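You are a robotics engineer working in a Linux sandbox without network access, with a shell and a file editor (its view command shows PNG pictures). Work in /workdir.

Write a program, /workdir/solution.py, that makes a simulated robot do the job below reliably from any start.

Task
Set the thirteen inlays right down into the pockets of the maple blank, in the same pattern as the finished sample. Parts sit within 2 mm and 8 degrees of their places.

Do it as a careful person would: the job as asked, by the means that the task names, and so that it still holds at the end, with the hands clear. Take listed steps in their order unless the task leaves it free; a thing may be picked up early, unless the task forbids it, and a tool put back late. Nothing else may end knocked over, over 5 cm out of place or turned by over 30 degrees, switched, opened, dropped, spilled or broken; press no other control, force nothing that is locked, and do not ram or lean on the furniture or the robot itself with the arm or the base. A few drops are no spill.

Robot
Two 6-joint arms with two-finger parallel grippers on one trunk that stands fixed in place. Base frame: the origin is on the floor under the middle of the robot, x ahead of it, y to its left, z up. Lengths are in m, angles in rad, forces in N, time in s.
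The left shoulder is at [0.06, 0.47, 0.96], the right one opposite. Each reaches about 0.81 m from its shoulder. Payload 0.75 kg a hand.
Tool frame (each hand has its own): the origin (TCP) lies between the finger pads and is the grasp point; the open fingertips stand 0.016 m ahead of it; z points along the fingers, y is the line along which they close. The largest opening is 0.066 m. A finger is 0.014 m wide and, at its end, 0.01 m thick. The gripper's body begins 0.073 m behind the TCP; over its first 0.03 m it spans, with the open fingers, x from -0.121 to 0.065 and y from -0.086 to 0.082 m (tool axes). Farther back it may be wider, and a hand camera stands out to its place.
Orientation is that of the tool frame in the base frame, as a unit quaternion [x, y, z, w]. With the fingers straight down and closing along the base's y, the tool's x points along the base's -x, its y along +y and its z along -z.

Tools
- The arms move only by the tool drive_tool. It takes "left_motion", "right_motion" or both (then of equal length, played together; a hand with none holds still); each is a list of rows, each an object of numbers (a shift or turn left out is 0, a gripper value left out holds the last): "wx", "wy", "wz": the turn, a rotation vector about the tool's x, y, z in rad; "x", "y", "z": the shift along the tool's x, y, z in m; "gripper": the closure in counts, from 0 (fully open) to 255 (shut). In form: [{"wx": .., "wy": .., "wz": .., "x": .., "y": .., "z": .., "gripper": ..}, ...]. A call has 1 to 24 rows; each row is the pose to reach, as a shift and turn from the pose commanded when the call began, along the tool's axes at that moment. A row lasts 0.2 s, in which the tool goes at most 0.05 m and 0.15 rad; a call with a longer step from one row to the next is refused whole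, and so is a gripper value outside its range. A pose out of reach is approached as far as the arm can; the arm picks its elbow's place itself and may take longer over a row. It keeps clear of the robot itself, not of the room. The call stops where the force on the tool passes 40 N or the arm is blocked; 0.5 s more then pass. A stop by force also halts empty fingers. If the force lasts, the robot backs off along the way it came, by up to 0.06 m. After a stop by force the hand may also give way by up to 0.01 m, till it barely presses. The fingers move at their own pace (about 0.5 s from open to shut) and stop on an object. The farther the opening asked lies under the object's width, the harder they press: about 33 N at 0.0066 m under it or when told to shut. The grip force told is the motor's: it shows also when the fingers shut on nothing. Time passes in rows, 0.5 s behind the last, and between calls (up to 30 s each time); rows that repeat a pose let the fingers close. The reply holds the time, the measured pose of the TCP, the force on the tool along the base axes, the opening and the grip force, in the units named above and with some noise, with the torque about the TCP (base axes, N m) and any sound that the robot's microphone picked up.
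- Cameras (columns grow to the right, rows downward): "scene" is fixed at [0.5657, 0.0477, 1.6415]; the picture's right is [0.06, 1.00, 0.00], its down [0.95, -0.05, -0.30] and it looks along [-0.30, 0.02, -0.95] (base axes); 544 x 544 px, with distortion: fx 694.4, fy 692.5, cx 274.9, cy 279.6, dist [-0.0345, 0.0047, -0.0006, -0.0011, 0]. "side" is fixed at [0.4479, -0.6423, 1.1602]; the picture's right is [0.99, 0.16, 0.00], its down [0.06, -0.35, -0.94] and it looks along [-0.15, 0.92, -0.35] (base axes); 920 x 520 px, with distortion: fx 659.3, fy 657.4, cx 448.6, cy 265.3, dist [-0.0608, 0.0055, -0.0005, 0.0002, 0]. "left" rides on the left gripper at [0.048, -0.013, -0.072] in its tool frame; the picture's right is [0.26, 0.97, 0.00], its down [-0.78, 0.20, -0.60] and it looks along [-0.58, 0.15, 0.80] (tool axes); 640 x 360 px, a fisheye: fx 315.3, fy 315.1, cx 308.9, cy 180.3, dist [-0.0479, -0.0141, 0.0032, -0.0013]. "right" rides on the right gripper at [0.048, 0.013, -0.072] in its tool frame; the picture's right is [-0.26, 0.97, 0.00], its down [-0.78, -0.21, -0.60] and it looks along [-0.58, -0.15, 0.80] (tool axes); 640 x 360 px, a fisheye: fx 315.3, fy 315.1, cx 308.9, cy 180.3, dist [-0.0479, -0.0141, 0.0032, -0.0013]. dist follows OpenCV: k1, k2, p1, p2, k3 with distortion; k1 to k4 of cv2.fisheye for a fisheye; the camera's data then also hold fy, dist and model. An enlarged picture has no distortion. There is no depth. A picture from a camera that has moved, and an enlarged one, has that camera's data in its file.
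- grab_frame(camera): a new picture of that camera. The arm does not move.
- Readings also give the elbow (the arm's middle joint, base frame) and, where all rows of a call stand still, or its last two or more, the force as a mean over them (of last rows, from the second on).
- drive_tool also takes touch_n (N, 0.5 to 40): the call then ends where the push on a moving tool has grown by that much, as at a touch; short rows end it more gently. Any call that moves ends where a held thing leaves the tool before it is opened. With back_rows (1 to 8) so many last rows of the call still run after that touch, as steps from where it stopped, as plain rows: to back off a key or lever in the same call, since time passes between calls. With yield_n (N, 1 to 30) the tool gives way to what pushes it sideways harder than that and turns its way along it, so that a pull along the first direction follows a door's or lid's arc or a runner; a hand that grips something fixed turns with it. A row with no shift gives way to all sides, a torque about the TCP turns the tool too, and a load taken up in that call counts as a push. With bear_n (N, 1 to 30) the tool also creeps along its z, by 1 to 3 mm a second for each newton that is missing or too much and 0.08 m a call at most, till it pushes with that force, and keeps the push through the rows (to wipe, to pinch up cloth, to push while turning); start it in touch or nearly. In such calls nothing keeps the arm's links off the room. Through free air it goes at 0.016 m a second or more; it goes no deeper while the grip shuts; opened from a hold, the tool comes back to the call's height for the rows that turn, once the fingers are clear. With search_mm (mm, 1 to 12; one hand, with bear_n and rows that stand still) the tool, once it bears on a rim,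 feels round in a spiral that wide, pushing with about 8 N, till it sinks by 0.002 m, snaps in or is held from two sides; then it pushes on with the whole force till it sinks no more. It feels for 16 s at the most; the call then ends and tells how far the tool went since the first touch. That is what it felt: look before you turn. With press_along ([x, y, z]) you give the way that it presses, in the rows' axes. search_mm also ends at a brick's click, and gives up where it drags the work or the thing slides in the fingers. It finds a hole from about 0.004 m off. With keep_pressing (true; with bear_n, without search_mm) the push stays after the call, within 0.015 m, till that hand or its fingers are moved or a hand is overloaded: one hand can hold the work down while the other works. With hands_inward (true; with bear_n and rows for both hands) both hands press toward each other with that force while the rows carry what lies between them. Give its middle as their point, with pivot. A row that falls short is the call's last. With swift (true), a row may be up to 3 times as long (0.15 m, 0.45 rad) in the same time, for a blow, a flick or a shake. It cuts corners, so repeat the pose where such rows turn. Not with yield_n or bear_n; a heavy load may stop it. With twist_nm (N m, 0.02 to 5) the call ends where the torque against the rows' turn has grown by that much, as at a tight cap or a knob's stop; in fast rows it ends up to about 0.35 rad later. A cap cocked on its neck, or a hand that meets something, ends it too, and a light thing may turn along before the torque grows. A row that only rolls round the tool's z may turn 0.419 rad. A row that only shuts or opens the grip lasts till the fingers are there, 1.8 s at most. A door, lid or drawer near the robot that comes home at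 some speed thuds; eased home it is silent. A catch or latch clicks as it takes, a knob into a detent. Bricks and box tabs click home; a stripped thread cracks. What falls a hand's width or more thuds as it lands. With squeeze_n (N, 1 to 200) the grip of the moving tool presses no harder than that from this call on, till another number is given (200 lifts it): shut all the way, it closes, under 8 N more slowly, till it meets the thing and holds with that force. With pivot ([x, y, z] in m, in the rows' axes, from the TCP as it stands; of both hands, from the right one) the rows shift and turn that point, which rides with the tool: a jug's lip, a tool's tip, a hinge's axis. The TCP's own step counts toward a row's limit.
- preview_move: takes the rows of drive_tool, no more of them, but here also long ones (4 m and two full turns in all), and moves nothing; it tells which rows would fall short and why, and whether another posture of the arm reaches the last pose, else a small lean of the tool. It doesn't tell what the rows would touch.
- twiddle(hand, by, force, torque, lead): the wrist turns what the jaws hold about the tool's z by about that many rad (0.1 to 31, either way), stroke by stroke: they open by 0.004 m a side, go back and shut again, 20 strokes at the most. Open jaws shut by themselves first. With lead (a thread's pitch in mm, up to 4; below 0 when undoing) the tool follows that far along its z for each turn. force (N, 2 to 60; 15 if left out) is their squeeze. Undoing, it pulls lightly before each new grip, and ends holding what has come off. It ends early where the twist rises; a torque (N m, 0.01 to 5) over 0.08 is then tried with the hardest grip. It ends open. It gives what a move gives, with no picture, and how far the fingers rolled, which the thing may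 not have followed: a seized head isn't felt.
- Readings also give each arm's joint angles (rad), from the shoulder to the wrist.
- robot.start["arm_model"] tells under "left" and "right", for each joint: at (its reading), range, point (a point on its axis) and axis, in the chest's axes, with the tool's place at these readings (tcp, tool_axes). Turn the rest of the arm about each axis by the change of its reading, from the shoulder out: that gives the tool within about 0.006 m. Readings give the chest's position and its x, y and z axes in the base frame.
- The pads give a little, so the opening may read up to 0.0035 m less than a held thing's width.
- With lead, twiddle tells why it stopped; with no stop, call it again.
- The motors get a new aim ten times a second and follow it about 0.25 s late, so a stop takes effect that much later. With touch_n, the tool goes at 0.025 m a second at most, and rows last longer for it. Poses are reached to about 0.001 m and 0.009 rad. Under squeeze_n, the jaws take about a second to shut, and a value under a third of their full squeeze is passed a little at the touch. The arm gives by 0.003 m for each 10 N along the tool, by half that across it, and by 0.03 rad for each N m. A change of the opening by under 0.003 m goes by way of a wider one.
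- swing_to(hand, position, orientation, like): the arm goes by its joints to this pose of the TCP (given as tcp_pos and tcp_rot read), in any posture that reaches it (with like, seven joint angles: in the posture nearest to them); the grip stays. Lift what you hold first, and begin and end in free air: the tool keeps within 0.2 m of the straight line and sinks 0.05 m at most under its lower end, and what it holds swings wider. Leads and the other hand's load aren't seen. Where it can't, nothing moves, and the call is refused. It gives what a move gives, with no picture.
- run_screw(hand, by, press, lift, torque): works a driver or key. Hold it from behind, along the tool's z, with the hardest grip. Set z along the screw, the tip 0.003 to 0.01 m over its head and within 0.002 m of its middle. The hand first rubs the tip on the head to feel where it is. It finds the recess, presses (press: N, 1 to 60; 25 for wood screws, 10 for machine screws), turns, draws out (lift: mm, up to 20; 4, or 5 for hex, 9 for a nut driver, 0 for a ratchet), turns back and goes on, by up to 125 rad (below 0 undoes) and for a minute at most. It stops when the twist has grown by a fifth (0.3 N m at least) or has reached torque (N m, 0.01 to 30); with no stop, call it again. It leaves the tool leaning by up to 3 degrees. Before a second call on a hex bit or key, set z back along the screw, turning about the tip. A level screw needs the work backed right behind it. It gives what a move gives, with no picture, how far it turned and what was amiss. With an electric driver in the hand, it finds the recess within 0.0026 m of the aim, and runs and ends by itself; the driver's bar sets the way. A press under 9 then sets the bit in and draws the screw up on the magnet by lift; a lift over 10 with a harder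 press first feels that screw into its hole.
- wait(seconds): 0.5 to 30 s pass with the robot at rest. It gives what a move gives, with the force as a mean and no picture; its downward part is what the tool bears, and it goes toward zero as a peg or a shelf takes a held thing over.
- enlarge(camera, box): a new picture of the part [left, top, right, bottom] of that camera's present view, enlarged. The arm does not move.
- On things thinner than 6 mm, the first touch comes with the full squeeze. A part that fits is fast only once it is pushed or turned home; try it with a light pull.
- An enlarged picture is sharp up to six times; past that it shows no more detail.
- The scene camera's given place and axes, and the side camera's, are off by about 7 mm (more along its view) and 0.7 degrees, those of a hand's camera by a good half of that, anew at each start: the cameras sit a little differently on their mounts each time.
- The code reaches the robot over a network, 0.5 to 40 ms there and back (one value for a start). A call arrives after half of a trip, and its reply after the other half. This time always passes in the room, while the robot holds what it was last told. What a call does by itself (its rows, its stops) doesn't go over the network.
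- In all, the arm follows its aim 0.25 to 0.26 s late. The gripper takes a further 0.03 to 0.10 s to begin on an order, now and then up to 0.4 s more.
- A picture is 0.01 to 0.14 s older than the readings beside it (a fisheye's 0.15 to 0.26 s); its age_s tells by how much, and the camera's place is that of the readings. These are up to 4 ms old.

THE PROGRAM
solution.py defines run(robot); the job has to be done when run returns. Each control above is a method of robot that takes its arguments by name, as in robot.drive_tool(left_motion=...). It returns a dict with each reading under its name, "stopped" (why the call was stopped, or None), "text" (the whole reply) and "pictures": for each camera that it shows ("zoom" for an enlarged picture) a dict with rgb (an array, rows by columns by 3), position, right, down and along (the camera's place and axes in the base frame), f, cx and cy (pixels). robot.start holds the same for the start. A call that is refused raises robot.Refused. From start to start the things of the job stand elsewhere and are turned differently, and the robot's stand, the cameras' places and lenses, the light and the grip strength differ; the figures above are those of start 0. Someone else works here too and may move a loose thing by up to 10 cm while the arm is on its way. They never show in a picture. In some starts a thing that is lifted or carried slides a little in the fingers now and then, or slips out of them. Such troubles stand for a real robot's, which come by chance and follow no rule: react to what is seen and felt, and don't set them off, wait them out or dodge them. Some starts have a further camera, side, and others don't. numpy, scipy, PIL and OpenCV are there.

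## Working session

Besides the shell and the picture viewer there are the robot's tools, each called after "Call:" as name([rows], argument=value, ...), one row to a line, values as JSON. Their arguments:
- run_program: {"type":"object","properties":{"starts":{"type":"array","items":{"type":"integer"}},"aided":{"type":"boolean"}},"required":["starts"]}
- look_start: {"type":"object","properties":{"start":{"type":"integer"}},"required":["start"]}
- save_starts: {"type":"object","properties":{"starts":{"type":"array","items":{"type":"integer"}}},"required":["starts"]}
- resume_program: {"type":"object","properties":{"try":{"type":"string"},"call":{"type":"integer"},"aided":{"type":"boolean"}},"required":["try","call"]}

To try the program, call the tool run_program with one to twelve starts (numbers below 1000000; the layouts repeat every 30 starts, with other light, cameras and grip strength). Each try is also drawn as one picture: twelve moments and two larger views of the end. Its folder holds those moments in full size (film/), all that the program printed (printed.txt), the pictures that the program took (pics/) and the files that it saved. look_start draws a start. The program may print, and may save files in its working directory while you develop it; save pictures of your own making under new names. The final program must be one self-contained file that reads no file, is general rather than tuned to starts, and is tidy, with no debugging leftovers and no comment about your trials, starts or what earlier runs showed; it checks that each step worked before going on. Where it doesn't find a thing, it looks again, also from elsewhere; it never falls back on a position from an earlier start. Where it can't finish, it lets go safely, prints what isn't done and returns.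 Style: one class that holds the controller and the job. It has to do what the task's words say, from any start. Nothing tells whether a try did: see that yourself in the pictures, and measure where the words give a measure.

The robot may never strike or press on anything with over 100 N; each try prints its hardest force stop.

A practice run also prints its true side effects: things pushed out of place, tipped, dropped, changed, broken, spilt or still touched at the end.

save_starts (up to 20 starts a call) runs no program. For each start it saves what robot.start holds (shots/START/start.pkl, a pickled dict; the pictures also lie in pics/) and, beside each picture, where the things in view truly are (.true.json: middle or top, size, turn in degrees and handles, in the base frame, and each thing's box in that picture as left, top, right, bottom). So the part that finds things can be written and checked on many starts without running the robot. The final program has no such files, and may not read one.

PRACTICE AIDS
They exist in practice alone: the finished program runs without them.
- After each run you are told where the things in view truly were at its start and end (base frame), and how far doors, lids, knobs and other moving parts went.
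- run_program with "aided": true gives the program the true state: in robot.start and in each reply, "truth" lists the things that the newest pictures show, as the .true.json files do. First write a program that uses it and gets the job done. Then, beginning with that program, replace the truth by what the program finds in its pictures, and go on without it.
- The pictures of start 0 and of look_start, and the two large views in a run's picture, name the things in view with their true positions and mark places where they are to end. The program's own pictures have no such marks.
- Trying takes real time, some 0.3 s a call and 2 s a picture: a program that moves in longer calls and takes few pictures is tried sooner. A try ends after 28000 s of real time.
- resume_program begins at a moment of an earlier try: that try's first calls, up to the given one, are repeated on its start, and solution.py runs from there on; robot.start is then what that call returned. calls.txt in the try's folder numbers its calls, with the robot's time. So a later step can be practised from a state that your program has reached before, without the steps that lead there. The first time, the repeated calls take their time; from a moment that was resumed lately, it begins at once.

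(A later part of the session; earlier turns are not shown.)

```bash
cd /workdir && ls -la . src exp && cat mk.sh && wc -l src/*.py && cat src/a_geom.py src/b_things.py
```

```text
.:
total 46612
drwxr-xr-x  9 agent agent     4096 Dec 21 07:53 .
drwxr-xr-x 22 root  root      4096 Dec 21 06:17 ..
drwx------  3 agent agent     4096 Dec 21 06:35 .config
-rw-r--r--  1 agent agent 47516192 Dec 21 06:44 cal1.pkl
-rw-r--r--  1 agent agent     1310 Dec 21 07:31 dev.py
-rw-r--r--  1 agent agent     1816 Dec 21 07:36 dry.py
drwxr-xr-x  2 agent agent     4096 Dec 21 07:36 exp
-rw-r--r--  1 agent agent      529 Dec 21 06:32 kin.py
-rw-r--r--  1 agent agent    70796 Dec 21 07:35 layouts.pkl
-rwxr-xr-x  1 agent agent      128 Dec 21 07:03 mk.sh
-rw-r--r--  1 agent agent      884 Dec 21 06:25 mont.py
drwxr-xr-x  2 agent agent     4096 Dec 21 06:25 pics
drwxr-xr-x 30 agent agent     4096 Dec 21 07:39 runs
drwxr-xr-x 32 agent agent     4096 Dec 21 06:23 shots
-rw-r--r--  1 agent agent    36692 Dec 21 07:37 solution.py
drwxr-xr-x  2 agent agent     4096 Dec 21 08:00 src
drwxr-xr-x  3 agent agent     4096 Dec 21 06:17 start0
-rw-r--r--  1 agent agent     1293 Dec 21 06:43 t1.py
-rw-r--r--  1 agent agent     1475 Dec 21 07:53 t10.py
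-rw-r--r--  1 agent agent     1062 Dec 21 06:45 t2.py
-rw-r--r--  1 agent agent     4438 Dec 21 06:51 t3.py
-rw-r--r--  1 agent agent      639 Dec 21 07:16 t4.py
-rw-r--r--  1 agent agent     1322 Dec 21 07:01 t5.py
-rw-r--r--  1 agent agent     1074 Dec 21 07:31 t6.py
-rw-r--r--  1 agent agent      536 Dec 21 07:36 t7.py
-rw-r--r--  1 agent agent     1389 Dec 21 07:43 t8.py
-rw-r--r--  1 agent agent     1424 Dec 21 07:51 t9.py

exp:
total 52
drwxr-xr-x 2 agent agent 4096 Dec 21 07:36 .
drwxr-xr-x 9 agent agent 4096 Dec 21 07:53 ..
-rw-r--r-- 1 agent agent 4068 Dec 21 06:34 base.py
-rw-r--r-- 1 agent agent 1237 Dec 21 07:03 devhead.py
-rw-r--r-- 1 agent agent 1541 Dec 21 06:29 e1.py
-rw-r--r-- 1 agent agent  822 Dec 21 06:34 e2.py
-rw-r--r-- 1 agent agent 1862 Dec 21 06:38 e3.py
-rw-r--r-- 1 agent agent 2018 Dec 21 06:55 e4.py
-rw-r--r-- 1 agent agent 3490 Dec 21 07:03 e5.py
-rw-r--r-- 1 agent agent 1172 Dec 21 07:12 e6.py
-rw-r--r-- 1 agent agent 5108 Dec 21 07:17 e7.py
-rw-r--r-- 1 agent agent 3645 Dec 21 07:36 e8.py

src:
total 84
drwxr-xr-x 2 agent agent  4096 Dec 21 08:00 .
drwxr-xr-x 9 agent agent  4096 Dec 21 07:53 ..
-rw-r--r-- 1 agent agent  7164 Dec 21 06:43 a_geom.py
-rw-r--r-- 1 agent agent  1313 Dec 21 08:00 b_things.py
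-rw-r--r-- 1 agent agent 19144 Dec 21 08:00 c_vision.py
-rw-r--r-- 1 agent agent  4995 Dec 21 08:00 d_arm.py
-rw-r--r-- 1 agent agent  5221 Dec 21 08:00 e_plan.py
-rw-r--r-- 1 agent agent 25675 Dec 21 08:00 m_job.py
#!/bin/bash
cd /workdir; (for f in src/*.py; do cat $f; echo; echo; done; [ -n "$1" ] && cat exp/devhead.py "$@") > solution.py
  190 src/a_geom.py
   25 src/b_things.py
  346 src/c_vision.py
  101 src/d_arm.py
   96 src/e_plan.py
  444 src/m_job.py
 1202 total
"""Sets thirteen inlays into the pockets of the maple blank, in the pattern of the sample.

Lengths are in metres and angles in radians; a pose is a 4 x 4 matrix. The hand frame is the tool
frame moved forward to the fingertips. The blank's frame lies in the middle of its top face, with y
along the row of pockets. An inlay's frame lies in its middle, with the axes it has when it is set.
"""
import itertools
from types import SimpleNamespace as Record

import cv2
import numpy as np
from scipy import ndimage
from scipy.spatial.transform import Rotation

cv2.setNumThreads(1)

MM = 0.001
DEG = np.pi / 180
UP = np.array([0.0, 0.0, 1.0])


# ---------------------------------------------------------------- poses

def unit(v):
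    v = np.asarray(v, float)
    return v / np.maximum(np.linalg.norm(v, axis=-1, keepdims=True), 1e-12)


def pose(rotation=np.eye(3), place=(0, 0, 0)):
    out = np.eye(4)
    out[:3, :3], out[:3, 3] = rotation, place
    return out


def shift(*place):
    return pose(place=np.hstack(place))


def turn(vector):
    return pose(cv2.Rodrigues(np.asarray(vector, float))[0])


def about(axis, angle):
    return turn(np.eye(3)['xyz'.index(axis)] * angle)


def inverse(a):
    return pose(a[:3, :3].T, -a[:3, :3].T @ a[:3, 3])


def carry(a, points):
    return np.asarray(points) @ a[:3, :3].T + a[:3, 3]


def twist(a):
    """The shift and the rotation vector of a pose, as six numbers."""
    return np.r_[a[:3, 3], Rotation.from_matrix(a[:3, :3]).as_rotvec()]


def untwist(six):
    return shift(six[:3]) @ turn(six[3:])


def gap(a, b):
    """Shift and turn, along the base axes, that take pose a to pose b."""
    return np.r_[b[:3, 3] - a[:3, 3], Rotation.from_matrix(b[:3, :3] @ a[:3, :3].T).as_rotvec()]


def moved(a, six):
    """Pose a, shifted and turned about its own origin along the base axes."""
    return pose(turn(six[3:])[:3, :3] @ a[:3, :3], a[:3, 3] + six[:3])


def spread(shift_sd, turn_sd):
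    """The information matrix of a pose that is known this well."""
    return np.diag(1 / np.r_[np.ones(3) * shift_sd, np.ones(3) * turn_sd] ** 2)


# ---------------------------------------------------------------- solids

def ring(radius, count=36):
    angles = np.arange(count) * 2 * np.pi / count
    return radius * np.c_[np.cos(angles), np.sin(angles)]


def side_normals(outline):
    along = unit(np.roll(outline, -1, 0) - outline)
    return np.c_[along[:, 1], -along[:, 0]]


def grown(outline, by):
    """A convex, counter-clockwise outline with each side moved outward."""
    after = side_normals(outline)
    before = np.roll(after, 1, 0)
    return outline + by * (before + after) / (1 + (before * after).sum(1))[:, None]


def beads(a, b, step):
    count = max(1, int(np.linalg.norm(b - a) / step))
    return a + (b - a) * ((np.arange(count) + 0.5) / count)[:, None]


def frustum(low, high, radius=0.0, step=0.7 * MM):
    """A convex solid between two matching polygons, its edges rounded, with points along its edges."""
    count, corners = len(low), np.vstack([low, high])
    after = np.roll(np.arange(count), -1)
    anchors = np.vstack([low, low[:1], high[:1]])
    normals = unit(np.vstack([np.cross(low[after] - low, high - low),
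                              np.cross(low[1] - low[0], low[2] - low[1]),
                              np.cross(high[1] - high[0], high[2] - high[1])]))
    normals *= np.sign(((anchors - corners.mean(0)) * normals).sum(1))[:, None]
    rows = []
    for i, k in enumerate(after):
        for a, b, faces in ((low[i], low[k], (i, count)), (high[i], high[k], (i, count + 1)),
                            (low[k], high[k], (i, k))):
            rows += [np.r_[point, unit(b - a), normals[faces[0]], normals[faces[1]]] for point in beads(a, b, step)]
    points, tangents, first, second = np.split(np.array(rows), 4, axis=1)
    return Record(corners=corners, normals=normals, levels=(anchors * normals).sum(1) + radius, radius=radius,
                  points=points, tangents=tangents, first=first, second=second)


def prism(outline, bottom, top, radius=0.0, step=0.7 * MM):
    core = grown(outline, -radius)
    ones = np.ones(len(core))
    return frustum(np.c_[core, ones * (bottom + radius)], np.c_[core, ones * (top - radius)], radius, step)


def rectangle(half_x, half_y):
    return np.array([[half_x, -half_y], [half_x, half_y], [-half_x, half_y], [-half_x, -half_y]])


def clearance(solid, at, points):
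    """How far each point lies outside the solid (below zero: inside)."""
    return (carry(inverse(at), points) @ solid.normals.T - solid.levels).max(-1)


def hidden(points, eye, bodies, margin=0.0):
    """Which points one of the bodies, pairs of a solid and its pose, hides from the eye."""
    out = np.zeros(len(points), bool)
    for solid, at in bodies:
        back = inverse(at)
        start = carry(back, eye) @ solid.normals.T - solid.levels - margin
        rate = carry(back, points) @ solid.normals.T - solid.levels - margin - start
        crossing = -start / np.where(np.abs(rate) < 1e-12, 1e-12, rate)
        enters = np.where(rate < 0, crossing, 0).max(1)
        leaves = np.where(rate >= 0, crossing, 1).min(1)
        out |= np.maximum(enters, 0) < np.minimum(leaves, 1)
    return out


def visible_edges(solid, eye, creases=True):
    """The edges that an eye, given in the solid's frame, sees: its outline and, less sharply, its creases."""
    view = unit(eye - solid.points)
    first, second = (solid.first * view).sum(1), (solid.second * view).sum(1)
    rim = first * second < 0
    sharp = (solid.first * solid.second).sum(1) < 0.9
    keep = rim | (creases & sharp & (first > 0.1) & (second > 0.1))
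    middle = unit(solid.first + solid.second)
    across = unit(np.cross(solid.tangents, view))
    across *= np.sign((across * middle).sum(1))[:, None]
    outward = np.where(rim[:, None], across, middle)
    return Record(points=(solid.points + outward * solid.radius)[keep], tangents=solid.tangents[keep],
                  outward=across[keep], brighter=np.zeros(keep.sum()), rim=rim[keep],
                  blur=np.where(rim, 0.05 * MM, 0.3 * MM)[keep])


def some(edges, keep):
    return Record(**{name: value[keep] for name, value in vars(edges).items()})


def placed(edges, at):
    turned = {name: getattr(edges, name) @ at[:3, :3].T for name in ('tangents', 'outward')}
    return Record(**{**vars(edges), **turned, 'points': carry(at, edges.points)})


def joined(parts):
    return Record(**{name: np.concatenate([getattr(part, name) for part in parts]) for name in vars(parts[0])})


def flat_edges(outline, brighter, blur, step=0.7 * MM):
    """The edges of an outline in the plane z = 0; brighter is 1 where the outside is the brighter side."""
    rows = [np.r_[point, 0, unit(b - a), 0, normal, 0]
            for a, b, normal in zip(outline, np.roll(outline, -1, 0), side_normals(outline))
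            for point in beads(a, b, step)]
    points, tangents, outward = np.split(np.array(rows), 3, axis=1)
    ones = np.ones(len(points))
    return Record(points=points, tangents=tangents, outward=outward, brighter=ones * brighter, rim=ones > 0,
                  blur=ones * blur)


# ---------------------------------------------------------------- the things of the job

TABLE, BOARD_HEIGHT, BLANK_HEIGHT, SAMPLE_HEIGHT = 0.740, 0.747, 0.788, 0.808
THICKNESS = 13 * MM
OUTLINES = {
    'dot': ring(6 * MM),
    'bar': rectangle(11 * MM, 4 * MM),
    'diamond': np.array([[9, 0], [0, 14], [-9, 0], [0, -14]]) * MM,
    'lozenge': np.array([[11, -7], [11, 7], [0, 16], [-11, 7], [-11, -7], [0, -16]]) * MM,
    'arrow': np.array([[7, -13], [7, 3], [0, 13], [-7, 3], [-7, -13]]) * MM,
}
SOLIDS = {shape: prism(outline, -THICKNESS / 2, THICKNESS / 2, 0.5 * MM) for shape, outline in OUTLINES.items()}
HALF_ROW = [('dot', 29), ('bar', 46), ('diamond', 71), ('bar', 96), ('dot', 113), ('arrow', 139)]
POCKETS = ([(shape, shift(0, -y * MM, 0) @ about('z', np.pi)) for shape, y in HALF_ROW[::-1]]
           + [('lozenge', pose())] + [(shape, shift(0, y * MM, 0)) for shape, y in HALF_ROW])
POCKET_PLAY = 0.3 * MM
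POCKET_DEPTH = 5 * MM
BLANK_TOP = rectangle(19 * MM, 165 * MM)
POCKET_EDGES = [placed(flat_edges(grown(OUTLINES[shape], POCKET_PLAY), 1, 0.03 * MM), at) for shape, at in POCKETS]
BLANK_EDGES = flat_edges(BLANK_TOP, 0, 0.1 * MM, 2 * MM)
BLANK_EDGES.rim[:] = False
SEATS = [at @ shift(0, 0, THICKNESS / 2 - POCKET_DEPTH) for _, at in POCKETS]
BOARD_OUTLINE = rectangle(41 * MM, 180 * MM)
```

```bash
cd /workdir && cat src/c_vision.py
```

```text
# ---------------------------------------------------------------- pictures

def developed(rgb, f, centre, at):
    """A pinhole picture with its colours in Lab and their gradients."""
    lab = cv2.GaussianBlur(cv2.cvtColor(rgb.astype(np.float32) / 255, cv2.COLOR_RGB2Lab), (0, 0), 0.8)
    return Record(rgb=rgb, lab=lab, f=f, centre=centre, at=at, bodies=[], free=rgb.any(-1),
                  slope_x=cv2.Sobel(lab, -1, 1, 0, scale=0.125), slope_y=cv2.Sobel(lab, -1, 0, 1, scale=0.125))


def camera_pose(shot):
    return pose(Rotation.from_matrix(np.c_[shot['right'], shot['down'], shot['along']]).as_matrix(), shot['position'])


def as_picture(shot):
    return developed(shot['rgb'], shot['f'], np.array([shot['cx'], shot['cy']]) - 0.5, camera_pose(shot))


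def stitched(shots):
    """One picture from several enlargements of the same view."""
    f = min(shot['f'] for shot in shots)
    corners = np.array([(np.array([(0, 0), shot['rgb'].shape[1::-1]]) - [shot['cx'], shot['cy']]) * f / shot['f']
                        for shot in shots])
    origin = corners[:, 0].min(0)
    size = np.ceil(corners[:, 1].max(0) - origin).astype(int)
    rgb = np.zeros((size[1], size[0], 3), np.uint8)
    for shot, corner in zip(shots, corners[:, 0]):
        scale = f / shot['f']
        warp = np.c_[np.eye(2) * scale, corner - origin + (scale - 1) / 2]
        cv2.warpAffine(shot['rgb'], warp, size.tolist(), rgb, borderMode=cv2.BORDER_TRANSPARENT)
    return developed(rgb, f, -origin - 0.5, camera_pose(shots[0]))


def coarser(picture, f):
    scale = min(1.0, f / picture.f)
    rgb = cv2.resize(picture.rgb, None, fx=scale, fy=scale, interpolation=cv2.INTER_AREA)
    return developed(rgb, picture.f * scale, (picture.centre + 0.5) * scale - 0.5, picture.at)


def project(picture, seen):
    """Pixels of points that are given in the camera's frame."""
    return picture.f * seen[..., :2] / np.maximum(seen[..., 2:], 1e-4) + picture.centre


def pixels(picture, points):
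    return project(picture, carry(inverse(picture.at), points))


def on_plane(picture, pixel, height):
    ray = np.concatenate([(pixel - picture.centre) / picture.f, np.ones_like(pixel[..., :1])], -1)
    ray = ray @ picture.at[:3, :3].T
    return picture.at[:3, 3] + ray * (height - picture.at[2, 3]) / ray[..., 2:]


def inside(picture, pixel, border=3):
    return ((pixel > border) & (pixel < np.array(picture.rgb.shape[1::-1]) - 1 - border)).all(-1)


def sample(image, pixel):
    grid = np.clip(pixel, -1e4, 1e4).astype(np.float32).reshape(len(pixel), -1, 2)
    values = cv2.remap(image, grid, None, cv2.INTER_LINEAR, borderMode=cv2.BORDER_REPLICATE)
    return values.reshape(pixel.shape[:-1] + image.shape[2:])


def pixel_steps(picture, seen, directions):
    return picture.f * (directions[:, :2] - seen[:, :2] * directions[:, 2:] / seen[:, 2:]) / seen[:, 2:]


def edge_normals(picture, edges):
    """Unit normals in the picture, pointing outward, of edges given in the camera's frame."""
    along = unit(pixel_steps(picture, edges.points, edges.tangents))
    normals = np.c_[along[:, 1], -along[:, 0]]
    outward = (normals * pixel_steps(picture, edges.points, edges.outward)).sum(1)
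    return normals * np.where(outward < 0, -1, 1)[:, None]


def edge_strength(picture, pixel, normals, brighter):
    """How clearly, from 0 to 1, and how steeply the colour changes along the normals at these pixels."""
    dx, dy = sample(picture.slope_x, pixel), sample(picture.slope_y, pixel)
    nx, ny = normals[:, None, :1], normals[:, None, 1:]
    across, along = dx * nx + dy * ny, dx * ny - dy * nx
    steep = np.linalg.norm(across, axis=-1) * (across[..., 0] * brighter[:, None] >= 0)
    net = np.maximum(steep - np.linalg.norm(along, axis=-1), 0) ** 2
    return net / (net + 1.0), steep


def fit_pose(picture, guess, edges_for, prior, reaches, centre=None):
    """Fits a model's edges to a picture, starting from its guessed pose in the camera's frame.

    edges_for(pose) gives the visible edges in the model's frame. prior is the information on the pose round
    centre (or the guess), in the model's frame. Each of reaches is one round's search width. The result holds the
    pose, the information that the picture gave, and the share of the edge points that lie on an edge.
    """
    centre = guess if centre is None else centre
    fit = Record(at=guess, information=np.zeros((6, 6)), support=0.0, count=0, evidence=0.0)
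    for reach in reaches:
        edges = edges_for(fit.at)
        edges = some(edges, inside(picture, project(picture, carry(fit.at, edges.points))))
        if len(edges.points) < 8:
            return Record(at=guess, information=np.zeros((6, 6)), support=0.0, count=0, evidence=0.0)
        seen = placed(edges, fit.at)
        start, normals = project(picture, seen.points), edge_normals(picture, seen)
        scale = picture.f / seen.points[:, 2]
        width = int(np.clip(reach * np.median(scale), 4, 70))
        offsets = np.arange(-width - 1, width + 2.0)
        places = start[:, None] + offsets[:, None] * normals[:, None]
        clear, steep = edge_strength(picture, places, normals, edges.brighter)
        before, here, after = steep[:, :-2], steep[:, 1:-1], steep[:, 2:]
        peaks = clear[:, 1:-1] * ((here > before) & (here >= after))
        best = np.argsort(-peaks * here, axis=1)[:, :5]
        found = offsets[1:-1] + np.clip(0.5 * (after - before) / np.maximum(2 * here - before - after, 1e-6), -1, 1)
        found, peaks = np.take_along_axis(found, best, 1), np.take_along_axis(peaks, best, 1)
        noise = np.hypot(0.6, edges.blur * scale)
        lengths = np.linalg.norm(np.cross(seen.tangents, unit(seen.points)), axis=1)
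        for slack in width * np.array([0.5, 0.35, 0.25, 0.17, 0.12, 0.08, 0.05]):
            points = carry(fit.at, edges.points)
            misses = found - ((project(picture, points) - start) * normals).sum(1)[:, None]
            sd = np.hypot(noise, slack)
            shares = peaks * np.exp(-0.5 * (misses / (1.5 * sd[:, None])) ** 2)
            total = shares.sum(1)
            miss = (shares * misses).sum(1) / (total + 1e-12)
            weight = lengths * total / (total + 0.25) / sd ** 2 / 4
            pull = np.c_[normals, -(normals * points[:, :2]).sum(1) / points[:, 2]] * picture.f / points[:, 2:]
            pull = pull @ fit.at[:3, :3]
            rows = np.c_[pull, np.cross(edges.points, pull)]
            fit.information = rows.T @ (rows * weight[:, None])
            away = twist(inverse(centre) @ fit.at)
            fit.at = fit.at @ untwist(np.linalg.solve(fit.information + prior, rows.T @ (weight * miss) - prior @ away))
        fit.edges, fit.hits = edges, (peaks * np.exp(-0.5 * (misses / (2 * noise[:, None])) ** 2)).max(1)
        fit.misses = miss / scale
        fit.count = lengths[edges.rim].sum()
        fit.support = (fit.hits * lengths)[edges.rim].sum() / max(fit.count, 1)
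        fit.evidence = ((fit.hits - np.where(edges.rim, 0.45, 0.3)) * lengths).sum()
    return fit


def slide(picture, guesses, edges_for, reach, grain=0.4 * MM):
    """The best of the guessed poses, in the camera's frame, each moved by up to reach across the view."""
    depth = max(guesses[0][2, 3], 0.05)
    coarse = coarser(picture, depth / grain)
    steps = np.arange(-np.ceil(reach * coarse.f / depth), reach * coarse.f / depth + 1)
    offsets = np.stack(np.meshgrid(steps, steps), -1).reshape(-1, 2)
    best_score, best = 0.0, guesses[0]
    for guess in guesses:
        edges = placed(edges_for(guess), guess)
        edges = some(edges, inside(coarse, project(coarse, edges.points), 0))
        edges = some(edges, slice(None, None, 1 + len(edges.points) // 120))
        if len(edges.points) < 8:
            continue
        clear, _ = edge_strength(coarse, project(coarse, edges.points)[:, None] + offsets,
                                 edge_normals(coarse, edges), edges.brighter)
        scores = clear.mean(0) * (1 - 0.1 * (offsets ** 2).sum(1) / steps[0] ** 2)
        if scores.max() > best_score:
            best_score, best = scores.max(), shift(offsets[scores.argmax()] * depth / coarse.f, 0) @ guess
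    return best


def plan_view(picture, image, frame, half, step):
    """The image as it would look straight down on the plane z = 0 of frame; rows run along x, columns along y."""
    x, y = (np.arange(-h, h + step / 2, step) for h in half)
    seen = inverse(picture.at) @ frame
    lens = np.array([[picture.f, 0, picture.centre[0]], [0, picture.f, picture.centre[1]], [0, 0, 1]])
    warp = lens @ seen[:3, [0, 1, 3]] @ np.array([[0, step, x[0]], [step, 0, y[0]], [0, 0, 1]])
    return cv2.warpPerspective(image, warp, (len(y), len(x)), flags=cv2.INTER_LINEAR | cv2.WARP_INVERSE_MAP)


def blank_template(step):
    """Bright wood with dark pockets, as weights that sum to nothing."""
    fine = 0.25 * MM
    half = np.ceil(BLANK_TOP.max(0) / step) * step - 2 * step
    size = np.round((2 * half + step) / step).astype(int)
    image = np.ones(size * int(round(step / fine)), np.float32)
    for shape, at in POCKETS:
        outline = OUTLINES[shape] @ at[:2, :2].T + at[:2, 3]
        cv2.fillPoly(image, [np.round((outline + half + step / 2) / fine)[:, ::-1].astype(np.int32)], 0)
    image = cv2.resize(image, size[::-1].tolist(), interpolation=cv2.INTER_AREA)
    return image - image.mean()


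def contrast(picture, size):
    """How much brighter each pixel is than its surroundings, clipped."""
    light = picture.lab[..., 0]
    out = np.clip((cv2.GaussianBlur(light, (0, 0), size / 8) - cv2.GaussianBlur(light, (0, 0), size)) / 12, -1, 1)
    return out * picture.free


def match_row(picture, image, frame, search, turns, step=2 * MM, template=blank_template(2 * MM)):
    """The best match for the row of pockets in the plane of frame, within search of it and for these turns."""
    half = (np.array(template.shape) - 1) / 2 * step + np.round(np.array(search) / step) * step
    matches = []
    for turned in (frame @ about('z', angle) for angle in turns):
        scores = cv2.matchTemplate(plan_view(picture, image, turned, half, step), template, cv2.TM_CCORR)
        best = np.array(np.unravel_index(scores.argmax(), scores.shape)) - (np.array(scores.shape) - 1) / 2
        matches.append((scores.max() / np.abs(template).sum(), turned @ shift(best * step, 0)))
    return max(matches, key=lambda match: match[0])


def block(picture, bodies):
    """Notes bodies, pairs of a solid and its pose, that stand in the way of the view."""
    mask = picture.free.astype(np.uint8)
    for solid, at in bodies:
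        hull = cv2.convexHull(np.clip(pixels(picture, carry(at, solid.corners)), -1e4, 1e4).astype(np.int32))
        cv2.fillConvexPoly(mask, hull, 0)
        cv2.polylines(mask, [hull], True, 0, 1 + int(picture.f * 0.015))
    picture.bodies, picture.free = picture.bodies + bodies, mask > 0


# ---------------------------------------------------------------- telling inlays in a picture

COLOURS = ('red', 'black', 'teal', 'purple')


def paint(picture, colour, dark=0.72):
    """From 0 to 1, how much each pixel has the colour; black is grey and darker than that share of white."""
    red, green, blue = cv2.split(np.log(cv2.GaussianBlur(picture.rgb.astype(np.float32), (0, 0), 1.0) + 10))
    warm, cool = red - green, blue - green
    if colour == 'red':
        margin = np.minimum(np.minimum(warm - 0.25, cool + 0.36 * warm), 0.08 + 0.1 * warm - cool)
    elif colour == 'teal':
        margin = np.minimum(-0.18 - warm, 0.25 - np.abs(cool))
    elif colour == 'purple':
        margin = np.minimum(warm - 0.08, cool - 0.25 * warm - 0.02)
    else:
        white = np.percentile(green[::8, ::8], 97)
        margin = np.minimum(0.17 - np.hypot(warm - 0.01, cool + 0.02), 0.5 * (white + np.log(dark) - green))
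    return np.clip(0.5 + margin / 0.08, 0, 1)


def blobs(mask, grain):
    """The outlines of the patches in a mask that are at least grain pixels thick and touch no border."""
    disc = cv2.getStructuringElement(cv2.MORPH_ELLIPSE, (int(grain) | 1,) * 2)
    mask = cv2.morphologyEx(mask.astype(np.uint8), cv2.MORPH_CLOSE, np.ones((1 | int(grain / 3),) * 2, np.uint8))
    outlines, tree = cv2.findContours(cv2.morphologyEx(mask, cv2.MORPH_OPEN, disc), cv2.RETR_CCOMP,
                                      cv2.CHAIN_APPROX_SIMPLE)
    return [outline[:, 0].astype(np.float32) for outline, links in zip(outlines, tree[0] if outlines else ())
            if links[3] < 0 and outline.min() > 0 and (outline.max(0) < np.array(mask.shape[::-1]) - 1).all()]


def upper_corners(solid, turns):
    """Which corners belong to a face that looks upward; only those faces show their own colour."""
    on_face = solid.corners @ solid.normals.T > solid.levels - solid.radius - 1e-6
    upward = turns[..., 2, :] @ solid.normals.T
    return (upward >= np.minimum(0.55, upward.max(-1, keepdims=True))) @ on_face.T


def attitudes(shape):
    """The turns in which an inlay may lie: on one of its faces, or leaning on something."""
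    solid, is_round = SOLIDS[shape], shape == 'dot'
    faces = [-UP] + [np.r_[normal, 0] for normal in side_normals(OUTLINES[shape])[:1 if is_round else None]]
    leans = [[np.sin(tilt) * np.cos(way), np.sin(tilt) * np.sin(way), -np.cos(tilt)]
             for tilt in np.arange(15, 80, 12) * DEG
             for way in np.linspace(0, 2 * np.pi, 1 if is_round else int(24 * np.sin(tilt)), endpoint=False)]
    downs = np.array(faces + leans)
    tips = Rotation.from_rotvec(unit(np.cross(downs, -UP)) * np.arccos(-downs[:, 2:])).as_matrix()
    spins = Rotation.from_rotvec(np.arange(36)[:, None] * UP * np.pi / 18).as_matrix()
    turns = (spins @ tips[:, None]).reshape(-1, 3, 3)
    return Record(turns=turns, resting=np.repeat(np.arange(len(downs)) < len(faces), len(spins)),
                  corners=np.einsum('kij,cj->cki', turns, solid.corners), upper=upper_corners(solid, turns).T)


ATTITUDES = {shape: attitudes(shape) for shape in OUTLINES}
AROUND = unit([way for way in itertools.product((-1, 0, 1), repeat=3) if any(way)])


def guesses_for(picture, outline, place, shape):
    """Poses near place in which the inlay, or its upper faces, would have about this outline in the picture."""
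    seen, ways, lying = carry(inverse(picture.at), place), ring(1, 20), ATTITUDES[shape]
    directions = ways @ pixel_steps(picture, np.tile(seen, (3, 1)), picture.at[:3, :3]).T
    lengths = np.linalg.norm(directions, axis=1)
    reaches = (((outline - project(picture, seen)) @ ways.T).max(0) + 0.5) / lengths - 0.4 * MM
    directions /= lengths[:, None]
    extents, guesses = lying.corners @ directions.T, []
    for extent in (extents.max(0), np.where(lying.upper[..., None], extents, -1).max(0)):
        shifts = (reaches - extent) @ np.linalg.pinv(directions, 1e-3).T
        misses = reaches - extent - shifts @ directions.T
        costs = np.sqrt(misses.var(1) + 0.4 * misses.mean(1) ** 2)
        for resting in (True, False):
            among, kept = np.flatnonzero(lying.resting == resting), []
            for k in among[np.argsort(costs[among])[:60]]:
                form = (lying.corners[:, k] @ AROUND.T).max(0)
                if len(kept) < 3 and all(np.abs(form - other).max() > 2 * MM for other in kept):
                    kept.append(form)
                    guesses.append(Record(shape=shape, at=pose(lying.turns[k], place + shifts[k]), resting=resting,
                                          cost=costs[k] + 0.15 * MM * (not resting)))
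    return guesses


def in_frame(information, rotation):
    """Information on a pose along the base axes, turned into the axes of that pose."""
    both = np.kron(np.eye(2), rotation)
    return both.T @ information @ both


def fit_inlay(picture, shape, guess, prior, tint, centre=None, lowest=-np.inf):
    """Fits an inlay whose pose in the base frame is about known, by its edges above the height lowest."""
    solid, camera, bodies = SOLIDS[shape], picture.at, picture.bodies

    def edges_for(at):
        edges = visible_edges(solid, inverse(at)[:3, 3])
        points = carry(camera @ at, edges.points)
        return some(edges, ~hidden(points, camera[:3, 3], bodies) & (points[:, 2] > lowest))

    fit = fit_pose(picture, inverse(camera) @ guess, edges_for, prior, [2 * MM, 1 * MM, 0.5 * MM],
                   None if centre is None else inverse(camera) @ centre)
    fit.pose, fit.coloured, fit.merit = camera @ fit.at, 0.0, -np.inf
    if fit.count:
        upper = carry(fit.pose, solid.corners[upper_corners(solid, fit.pose[:3, :3])])
        upper = np.vstack([upper.mean(0) + share * (upper - upper.mean(0)) for share in (0.25, 0.5, 0.75)])
        upper = upper[~hidden(upper, camera[:3, 3], bodies)]
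        beside = carry(fit.pose, (fit.edges.points + 1.2 * MM * fit.edges.outward)[fit.edges.rim])
        fit.coloured = sample(tint, pixels(picture, upper)).mean() if len(upper) else 0.5
        fit.merit = fit.evidence + fit.count * 0.5 * (fit.coloured - 1 - sample(tint, pixels(picture, beside)).mean())
    return fit


def find_inlays(picture, kinds, ground):
    """The inlays of these kinds, pairs of colour and shape, that a picture shows.

    ground(pixel) tells where the middle of an inlay seen at that pixel would be, or None for places to pass over.
    """
    middle = on_plane(picture, np.array(picture.rgb.shape[1::-1]) / 2, TABLE)
    scale, found = picture.f / carry(inverse(picture.at), middle)[2], []
    for colour in sorted({colour for colour, _ in kinds}):
        for dark in (0.33, 0.5, 0.72) if colour == 'black' else (0,):
            tint = paint(picture, colour, dark)
            for outline in blobs((tint > 0.5) & picture.free, 3 * MM * scale):
                place = ground((outline.min(0) + outline.max(0)) / 2)
                if place is None:
                    continue
                size = np.sqrt(cv2.contourArea(outline)) * carry(inverse(picture.at), place)[2] / picture.f
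                guesses = [guess for kind, shape in kinds if kind == colour and 6.5 * MM < size < 40 * MM
                           for guess in guesses_for(picture, outline, place, shape)]
                guesses.sort(key=lambda guess: guess.cost)
                for guess in guesses[:12]:
                    if guess.cost < min(2 * guesses[0].cost + 0.6 * MM, 2 * MM):
                        tilt = 1 * DEG if guess.resting else 10 * DEG
                        prior = spread([20 * MM, 20 * MM, 3 * MM], [tilt, tilt, 10 * DEG])
                        fit = fit_inlay(picture, guess.shape, guess.at, in_frame(prior, guess.at[:3, :3]), tint)
                        fit.merit += 0.06 * fit.count * guess.resting
                        if fit.support > 0.5 and fit.coloured > 0.5:
                            found.append(Record(**vars(fit), colour=colour, shape=guess.shape, resting=guess.resting))
    best = []
    for inlay in sorted(found, key=lambda inlay: -inlay.merit):
        spot = pixels(picture, inlay.pose[:3, 3])
        if all(np.linalg.norm(spot - pixels(picture, other.pose[:3, 3])) > 10 * MM * scale for other in best):
            best.append(inlay)
    return best
```

```bash
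cd /workdir && cat src/d_arm.py src/e_plan.py
```

```text
# ---------------------------------------------------------------- the arms

SIDES = ('left', 'right')
SHOULDERS = {'left': np.array([0.06, 0.47, 0.96]), 'right': np.array([0.06, -0.47, 0.96])}
JOINT_SIGNS = {'left': np.array([-1, 1, 1, -1, 1, -1]), 'right': np.ones(6)}
UPPER_ARM, FOREARM, HAND = np.array([0.06, 0, 0.3]), 0.3, np.array([0.0038, 0, 0.216])
TCP = shift(-0.0038, 0, -0.016)
LINKS = [('z', np.zeros(3)), ('y', UPPER_ARM), ('y', UP * FOREARM), ('z', np.zeros(3)), ('y', np.zeros(3)),
         ('z', HAND)]
SAG = np.array([0, 22, -8, 0, 15, 0]) / 1000            # where the joints rest, relative to their command
STICTION = np.array([4.2, 12, 7, 2.2, 2.5, 5.2]) / 1000  # how far they trail it while they move
WIDEST = 66 * MM


def chain(side, joints):
    """The hand's pose, and the shift and turn of the hand for a radian of each joint."""
    at, axes, points = shift(SHOULDERS[side]), [], []
    for (axis, link), angle in zip(LINKS, joints):
        axes.append(at[:3, 'xyz'.index(axis)])
        points.append(at[:3, 3])
        at = at @ about(axis, angle) @ shift(link)
    return at, np.c_[np.cross(axes, at[:3, 3] - np.array(points)), axes].T


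def hand_at(side, joints):
    return chain(side, joints)[0]


def joints_for(side, hands):
    """The joint angles, elbow up, for hand poses; an elbow angle near 0.2 means that the pose is out of reach."""
    wrist = hands[..., :3, 3] - hands[..., :3, :3] @ HAND - SHOULDERS[side]
    upper, kink = np.linalg.norm(UPPER_ARM), np.arctan2(UPPER_ARM[0], UPPER_ARM[2])
    bend = np.arccos(np.clip(((wrist ** 2).sum(-1) - upper ** 2 - FOREARM ** 2) / (2 * upper * FOREARM), -1, 1))
    waist = np.arctan2(wrist[..., 1], wrist[..., 0])
    shoulder = (np.arctan2(np.hypot(wrist[..., 0], wrist[..., 1]), wrist[..., 2]) - kink
                - np.arctan2(FOREARM * np.sin(bend), upper + FOREARM * np.cos(bend)))
    elbow = bend + kink
    forearm = Rotation.from_euler('ZY', np.stack([waist, shoulder + elbow], -1)).as_matrix()
    rest = np.swapaxes(forearm, -1, -2) @ hands[..., :3, :3]
    return np.stack([waist, shoulder, elbow, np.arctan2(rest[..., 1, 2], rest[..., 0, 2]),
                     np.arccos(np.clip(rest[..., 2, 2], -1, 1)), np.arctan2(rest[..., 2, 1], -rest[..., 2, 0])], -1)


def strain(joints):
    """How near postures come to the joints' limits or to a straight elbow or wrist; infinite if too near."""
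    hard = np.array([[-1.9, -1.2, 0.62, -2.8, 0.3, -2.85], [1.9, 1.12, 2.8, 2.8, 2.05, 2.85]])
    soft = np.array([[-1.6, -0.9, 0.9, -2.2, 0.55, -2.3], [1.6, 1.0, 2.5, 2.2, 1.8, 2.3]])
    shares = np.maximum((joints[..., None, :] - soft) / (hard - soft), 0).max(-2)
    return np.where(shares.max(-1) < 1, 0.6 * (shares ** 2).sum(-1), np.inf)


def joints_to(side, joints, place):
    """The posture with the same wrist angles that brings the fingertips nearest to a place, above all in height."""
    joints = np.array(joints)
    for _ in range(8):
        at, rates = chain(side, joints)
        miss = place - at[:3, 3]
        step = np.linalg.solve(rates[:3, :3].T @ rates[:3, :3] + 1e-3 * np.eye(3), rates[:3, :3].T @ miss)
        joints[:3] += np.clip(step, -0.3, 0.3)
        joints[2] = max(joints[2], 0.5)
        if np.abs(miss).max() < 0.3 * MM:
            break
    at, rates = chain(side, joints)
    joints[1] += (place[2] - at[2, 3]) / rates[2, 1]
    return joints


def between(a, b, share):
    return moved(a, gap(a, b) * share)


def leaning(place, heading, lean):
    """A hand pose whose fingers point down and lean toward the heading, with the camera on the side behind."""
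    return shift(place) @ about('z', heading) @ about('y', np.pi - lean)


def wedge(sign):
    low, high = rectangle(5 * MM, 0.83 * MM) + [0, 0.83 * MM], rectangle(23 * MM, 12 * MM) + [0, 16.6 * MM]
    return frustum(np.c_[low * [1, sign], np.zeros(4)], np.c_[high * [1, sign], np.full(4, -54 * MM)], step=3 * MM)


FINGERS = {sign: wedge(sign) for sign in (-1, 1)}
FINGER_RIM = np.array([[10.8, 15.0, -30], [5, 1.65, 0], [5, 0, 0], [-5, 0, 0], [-20.2, 3.9, -45]]) * MM
CAMERA_MOUNTS = {'left': untwist([0.0446, -0.0127, -0.088, -0.5438, -0.4184, 1.2642]),
                 'right': untwist([0.0446, 0.0127, -0.088, -0.4483, -0.5823, 1.7592])}


def fingers(hand, opening):
    return [(solid, hand @ shift(0, sign * opening / 2, 0)) for sign, solid in FINGERS.items()]


def finger_edges(opening):
    """The outline of the open fingertips, as the hand's camera sees it."""
    rows = []
    for sign in (-1, 1):
        rim = (FINGER_RIM + [0, opening / 2, 0]) * [1, sign, 1]
        for a, b, outward in zip(rim, rim[1:], ([1, 0, 0], [1, 0, 0], [0, -sign, 0], [0, -sign, 0])):
            rows += [np.r_[point, unit(b - a), outward] for point in beads(a, b, 0.4 * MM)]
    points, tangents, outward = np.split(np.array(rows), 3, axis=1)
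    ones = np.ones(len(points))
    return Record(points=points, tangents=tangents, outward=outward, brighter=ones, rim=ones > 0, blur=ones * 0.05 * MM)
# ---------------------------------------------------------------- room for the hand

MAP_CORNER, MAP_SIZE, MAP_MARGINS = np.array([0.0, -0.7]), (1000, 1400), (1, 3, 6)
BODY_BOXES = [((-34, 34), (-88, 88), (-135, -87)), ((-127, -30), (-28, 28), (-175, -100)),
              ((30, 63), (-28, 28), (-125, -80)), ((-42, 42), (-42, 42), (-260, -135))]
BODY_CORNERS = np.array([corner for box in BODY_BOXES for corner in itertools.product(*box)]) * MM
BODY_POINTS = np.array([(x, y, z) for xs, ys, zs in BODY_BOXES for z in zs
                        for x in np.linspace(*xs, 6) for y in np.linspace(*ys, 2 + (ys[1] - ys[0]) // 14)]) * MM


def finger_points(opening):
    """Points on both fingers, the tips taken a little longer than they are."""
    return np.array([(across * min(5 + 0.34 * back, 28), sign * (opening / MM / 2 + out), 1 - back)
                     for back in (0, 2, 4, 6, 9, 12, 16, 20, 26, 33, 42, 54, 70, 87)
                     for out in (0.085 * back, min(1.4 + 0.45 * back, 30))
                     for across in (-1, -0.5, 0, 0.5, 1) for sign in (-1, 1)]) * MM


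def height_maps(things):
    """Maps of how high things, each given by its corners, stand on the table: one for each margin round them."""
    maps = np.full((len(MAP_MARGINS), *MAP_SIZE), TABLE, np.float32)
    for corners in sorted(things, key=lambda corners: corners[:, 2].max()):
        hull = cv2.convexHull(np.round((corners[:, :2] - MAP_CORNER) / MM)[:, ::-1].astype(np.int32))
        for heights, margin in zip(maps, MAP_MARGINS):
            cv2.fillConvexPoly(heights, hull, corners[:, 2].max())
            cv2.polylines(heights, [hull], True, corners[:, 2].max(), 2 * margin - 1)
    return maps


def intrusion(maps, hands, points):
    """How deep, at most, the points of a hand lie in each map, for each of the hand's poses."""
    places = points @ np.swapaxes(hands[:, :3, :3], 1, 2) + hands[:, None, :3, 3]
    cells = np.clip(np.round((places[..., :2] - MAP_CORNER) / MM).astype(int), 0, np.array(MAP_SIZE) - 1)
    return (maps[:, cells[..., 0], cells[..., 1]] - places[..., 2]).max(-1)


def crowding(maps, hands, width, opening):
    """A cost for how closely the hand, open or shut on that width, comes to things; infinite if it strikes them."""
    points = np.vstack([BODY_POINTS, finger_points(opening), finger_points(width)[:120]])
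    tight, near, wide = np.maximum(intrusion(maps, hands, points), 0) / MM
    return np.where(tight < 2.5, 1.5 * tight + 0.3 * np.minimum(near, 4) + 0.1 * np.minimum(wide, 4), np.inf)


def box(outline, at, top):
    return np.c_[carry(at, np.c_[outline, np.zeros(len(outline))])[:, :2], np.full(len(outline), top)]


# ---------------------------------------------------------------- grasps

# The ways to pinch each shape from the side: the hand's heading in degrees, and a cost for pinching corners.
PINCHES = {'dot': [(0, 0)],
           'bar': [(0, 0), (90, 0.3)],
           'diamond': [(57.3, 0), (-57.3, 0), (0, 4), (90, 3)],
           'lozenge': [(90, 0), (39.3, 0.2), (-39.3, 0.2), (0, 4)],
           'arrow': [(90, 0), (-90, 0), (0, 1.2), (180, 1.2)]}
SPINS = {shape: np.array([about('z', 2 * np.pi * k / count) for k in range(count)])
         for shape, count in (('dot', 24), ('bar', 2), ('diamond', 2), ('lozenge', 2), ('arrow', 1))}
SYMMETRIES = {shape: np.concatenate([spins, spins @ about('y', np.pi)]) for shape, spins in SPINS.items()}
TOPPLING = {shape: np.arctan2((outline * side_normals(outline)).sum(1).min(), THICKNESS / 2)
            for shape, outline in OUTLINES.items()}


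def grasps_for(shape):
    """Poses of the hand in the inlay's frame; those that set leave the part free that goes into the pocket."""
    rows, middle = [], shift(0, -3 * MM * (shape == 'arrow'), 0)
    for heading, cost in PINCHES[shape]:
        frame = (middle if abs(heading) == 90 else pose()) @ about('z', heading * DEG)
        width = np.ptp(OUTLINES[shape] @ frame[:2, 1])
        for lean in np.arange(-90, 91, 6) * DEG:
            if abs(lean) < 58 * DEG:
                tip = np.array([5 * np.sin(lean), 0, 5 * abs(np.sin(lean)) - 0.5]) * MM
                rows.append((frame @ leaning(tip, 0, lean), width, cost, True))
            rows += [(frame @ leaning([0, 0, 0], 0, lean) @ shift(0, 0, ahead), width, cost + extra, False)
                     for ahead, extra in ((1 * MM, 0), (-1.5 * MM, 0.4)) if abs(lean) > 28 * DEG]
    rows += [(middle @ about('z', way) @ about('x', np.pi / 2), THICKNESS, 0.5, False)
             for way in np.arange(1 if shape == 'dot' else 24) * 15 * DEG]
    return Record(**dict(zip(('hands', 'widths', 'costs', 'sets'), map(np.array, zip(*rows)))))


GRASPS = {shape: grasps_for(shape) for shape in OUTLINES}


def lowest(shape, poses):
    """The height of an inlay's lowest point."""
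    solid = SOLIDS[shape]
    return (poses[..., 2, :3] @ solid.corners.T).min(-1) + poses[..., 2, 3] - solid.radius


def slant(hands):
    """The angle between the fingers and straight down."""
    return np.arccos(np.clip(-hands[..., 2, 2], -1, 1))


def way_in(hand):
    """The direction from which the fingers come over a thing: from above, as far as their pads allow."""
    return unit(UP - hand[:3, 1] * hand[2, 1])
```

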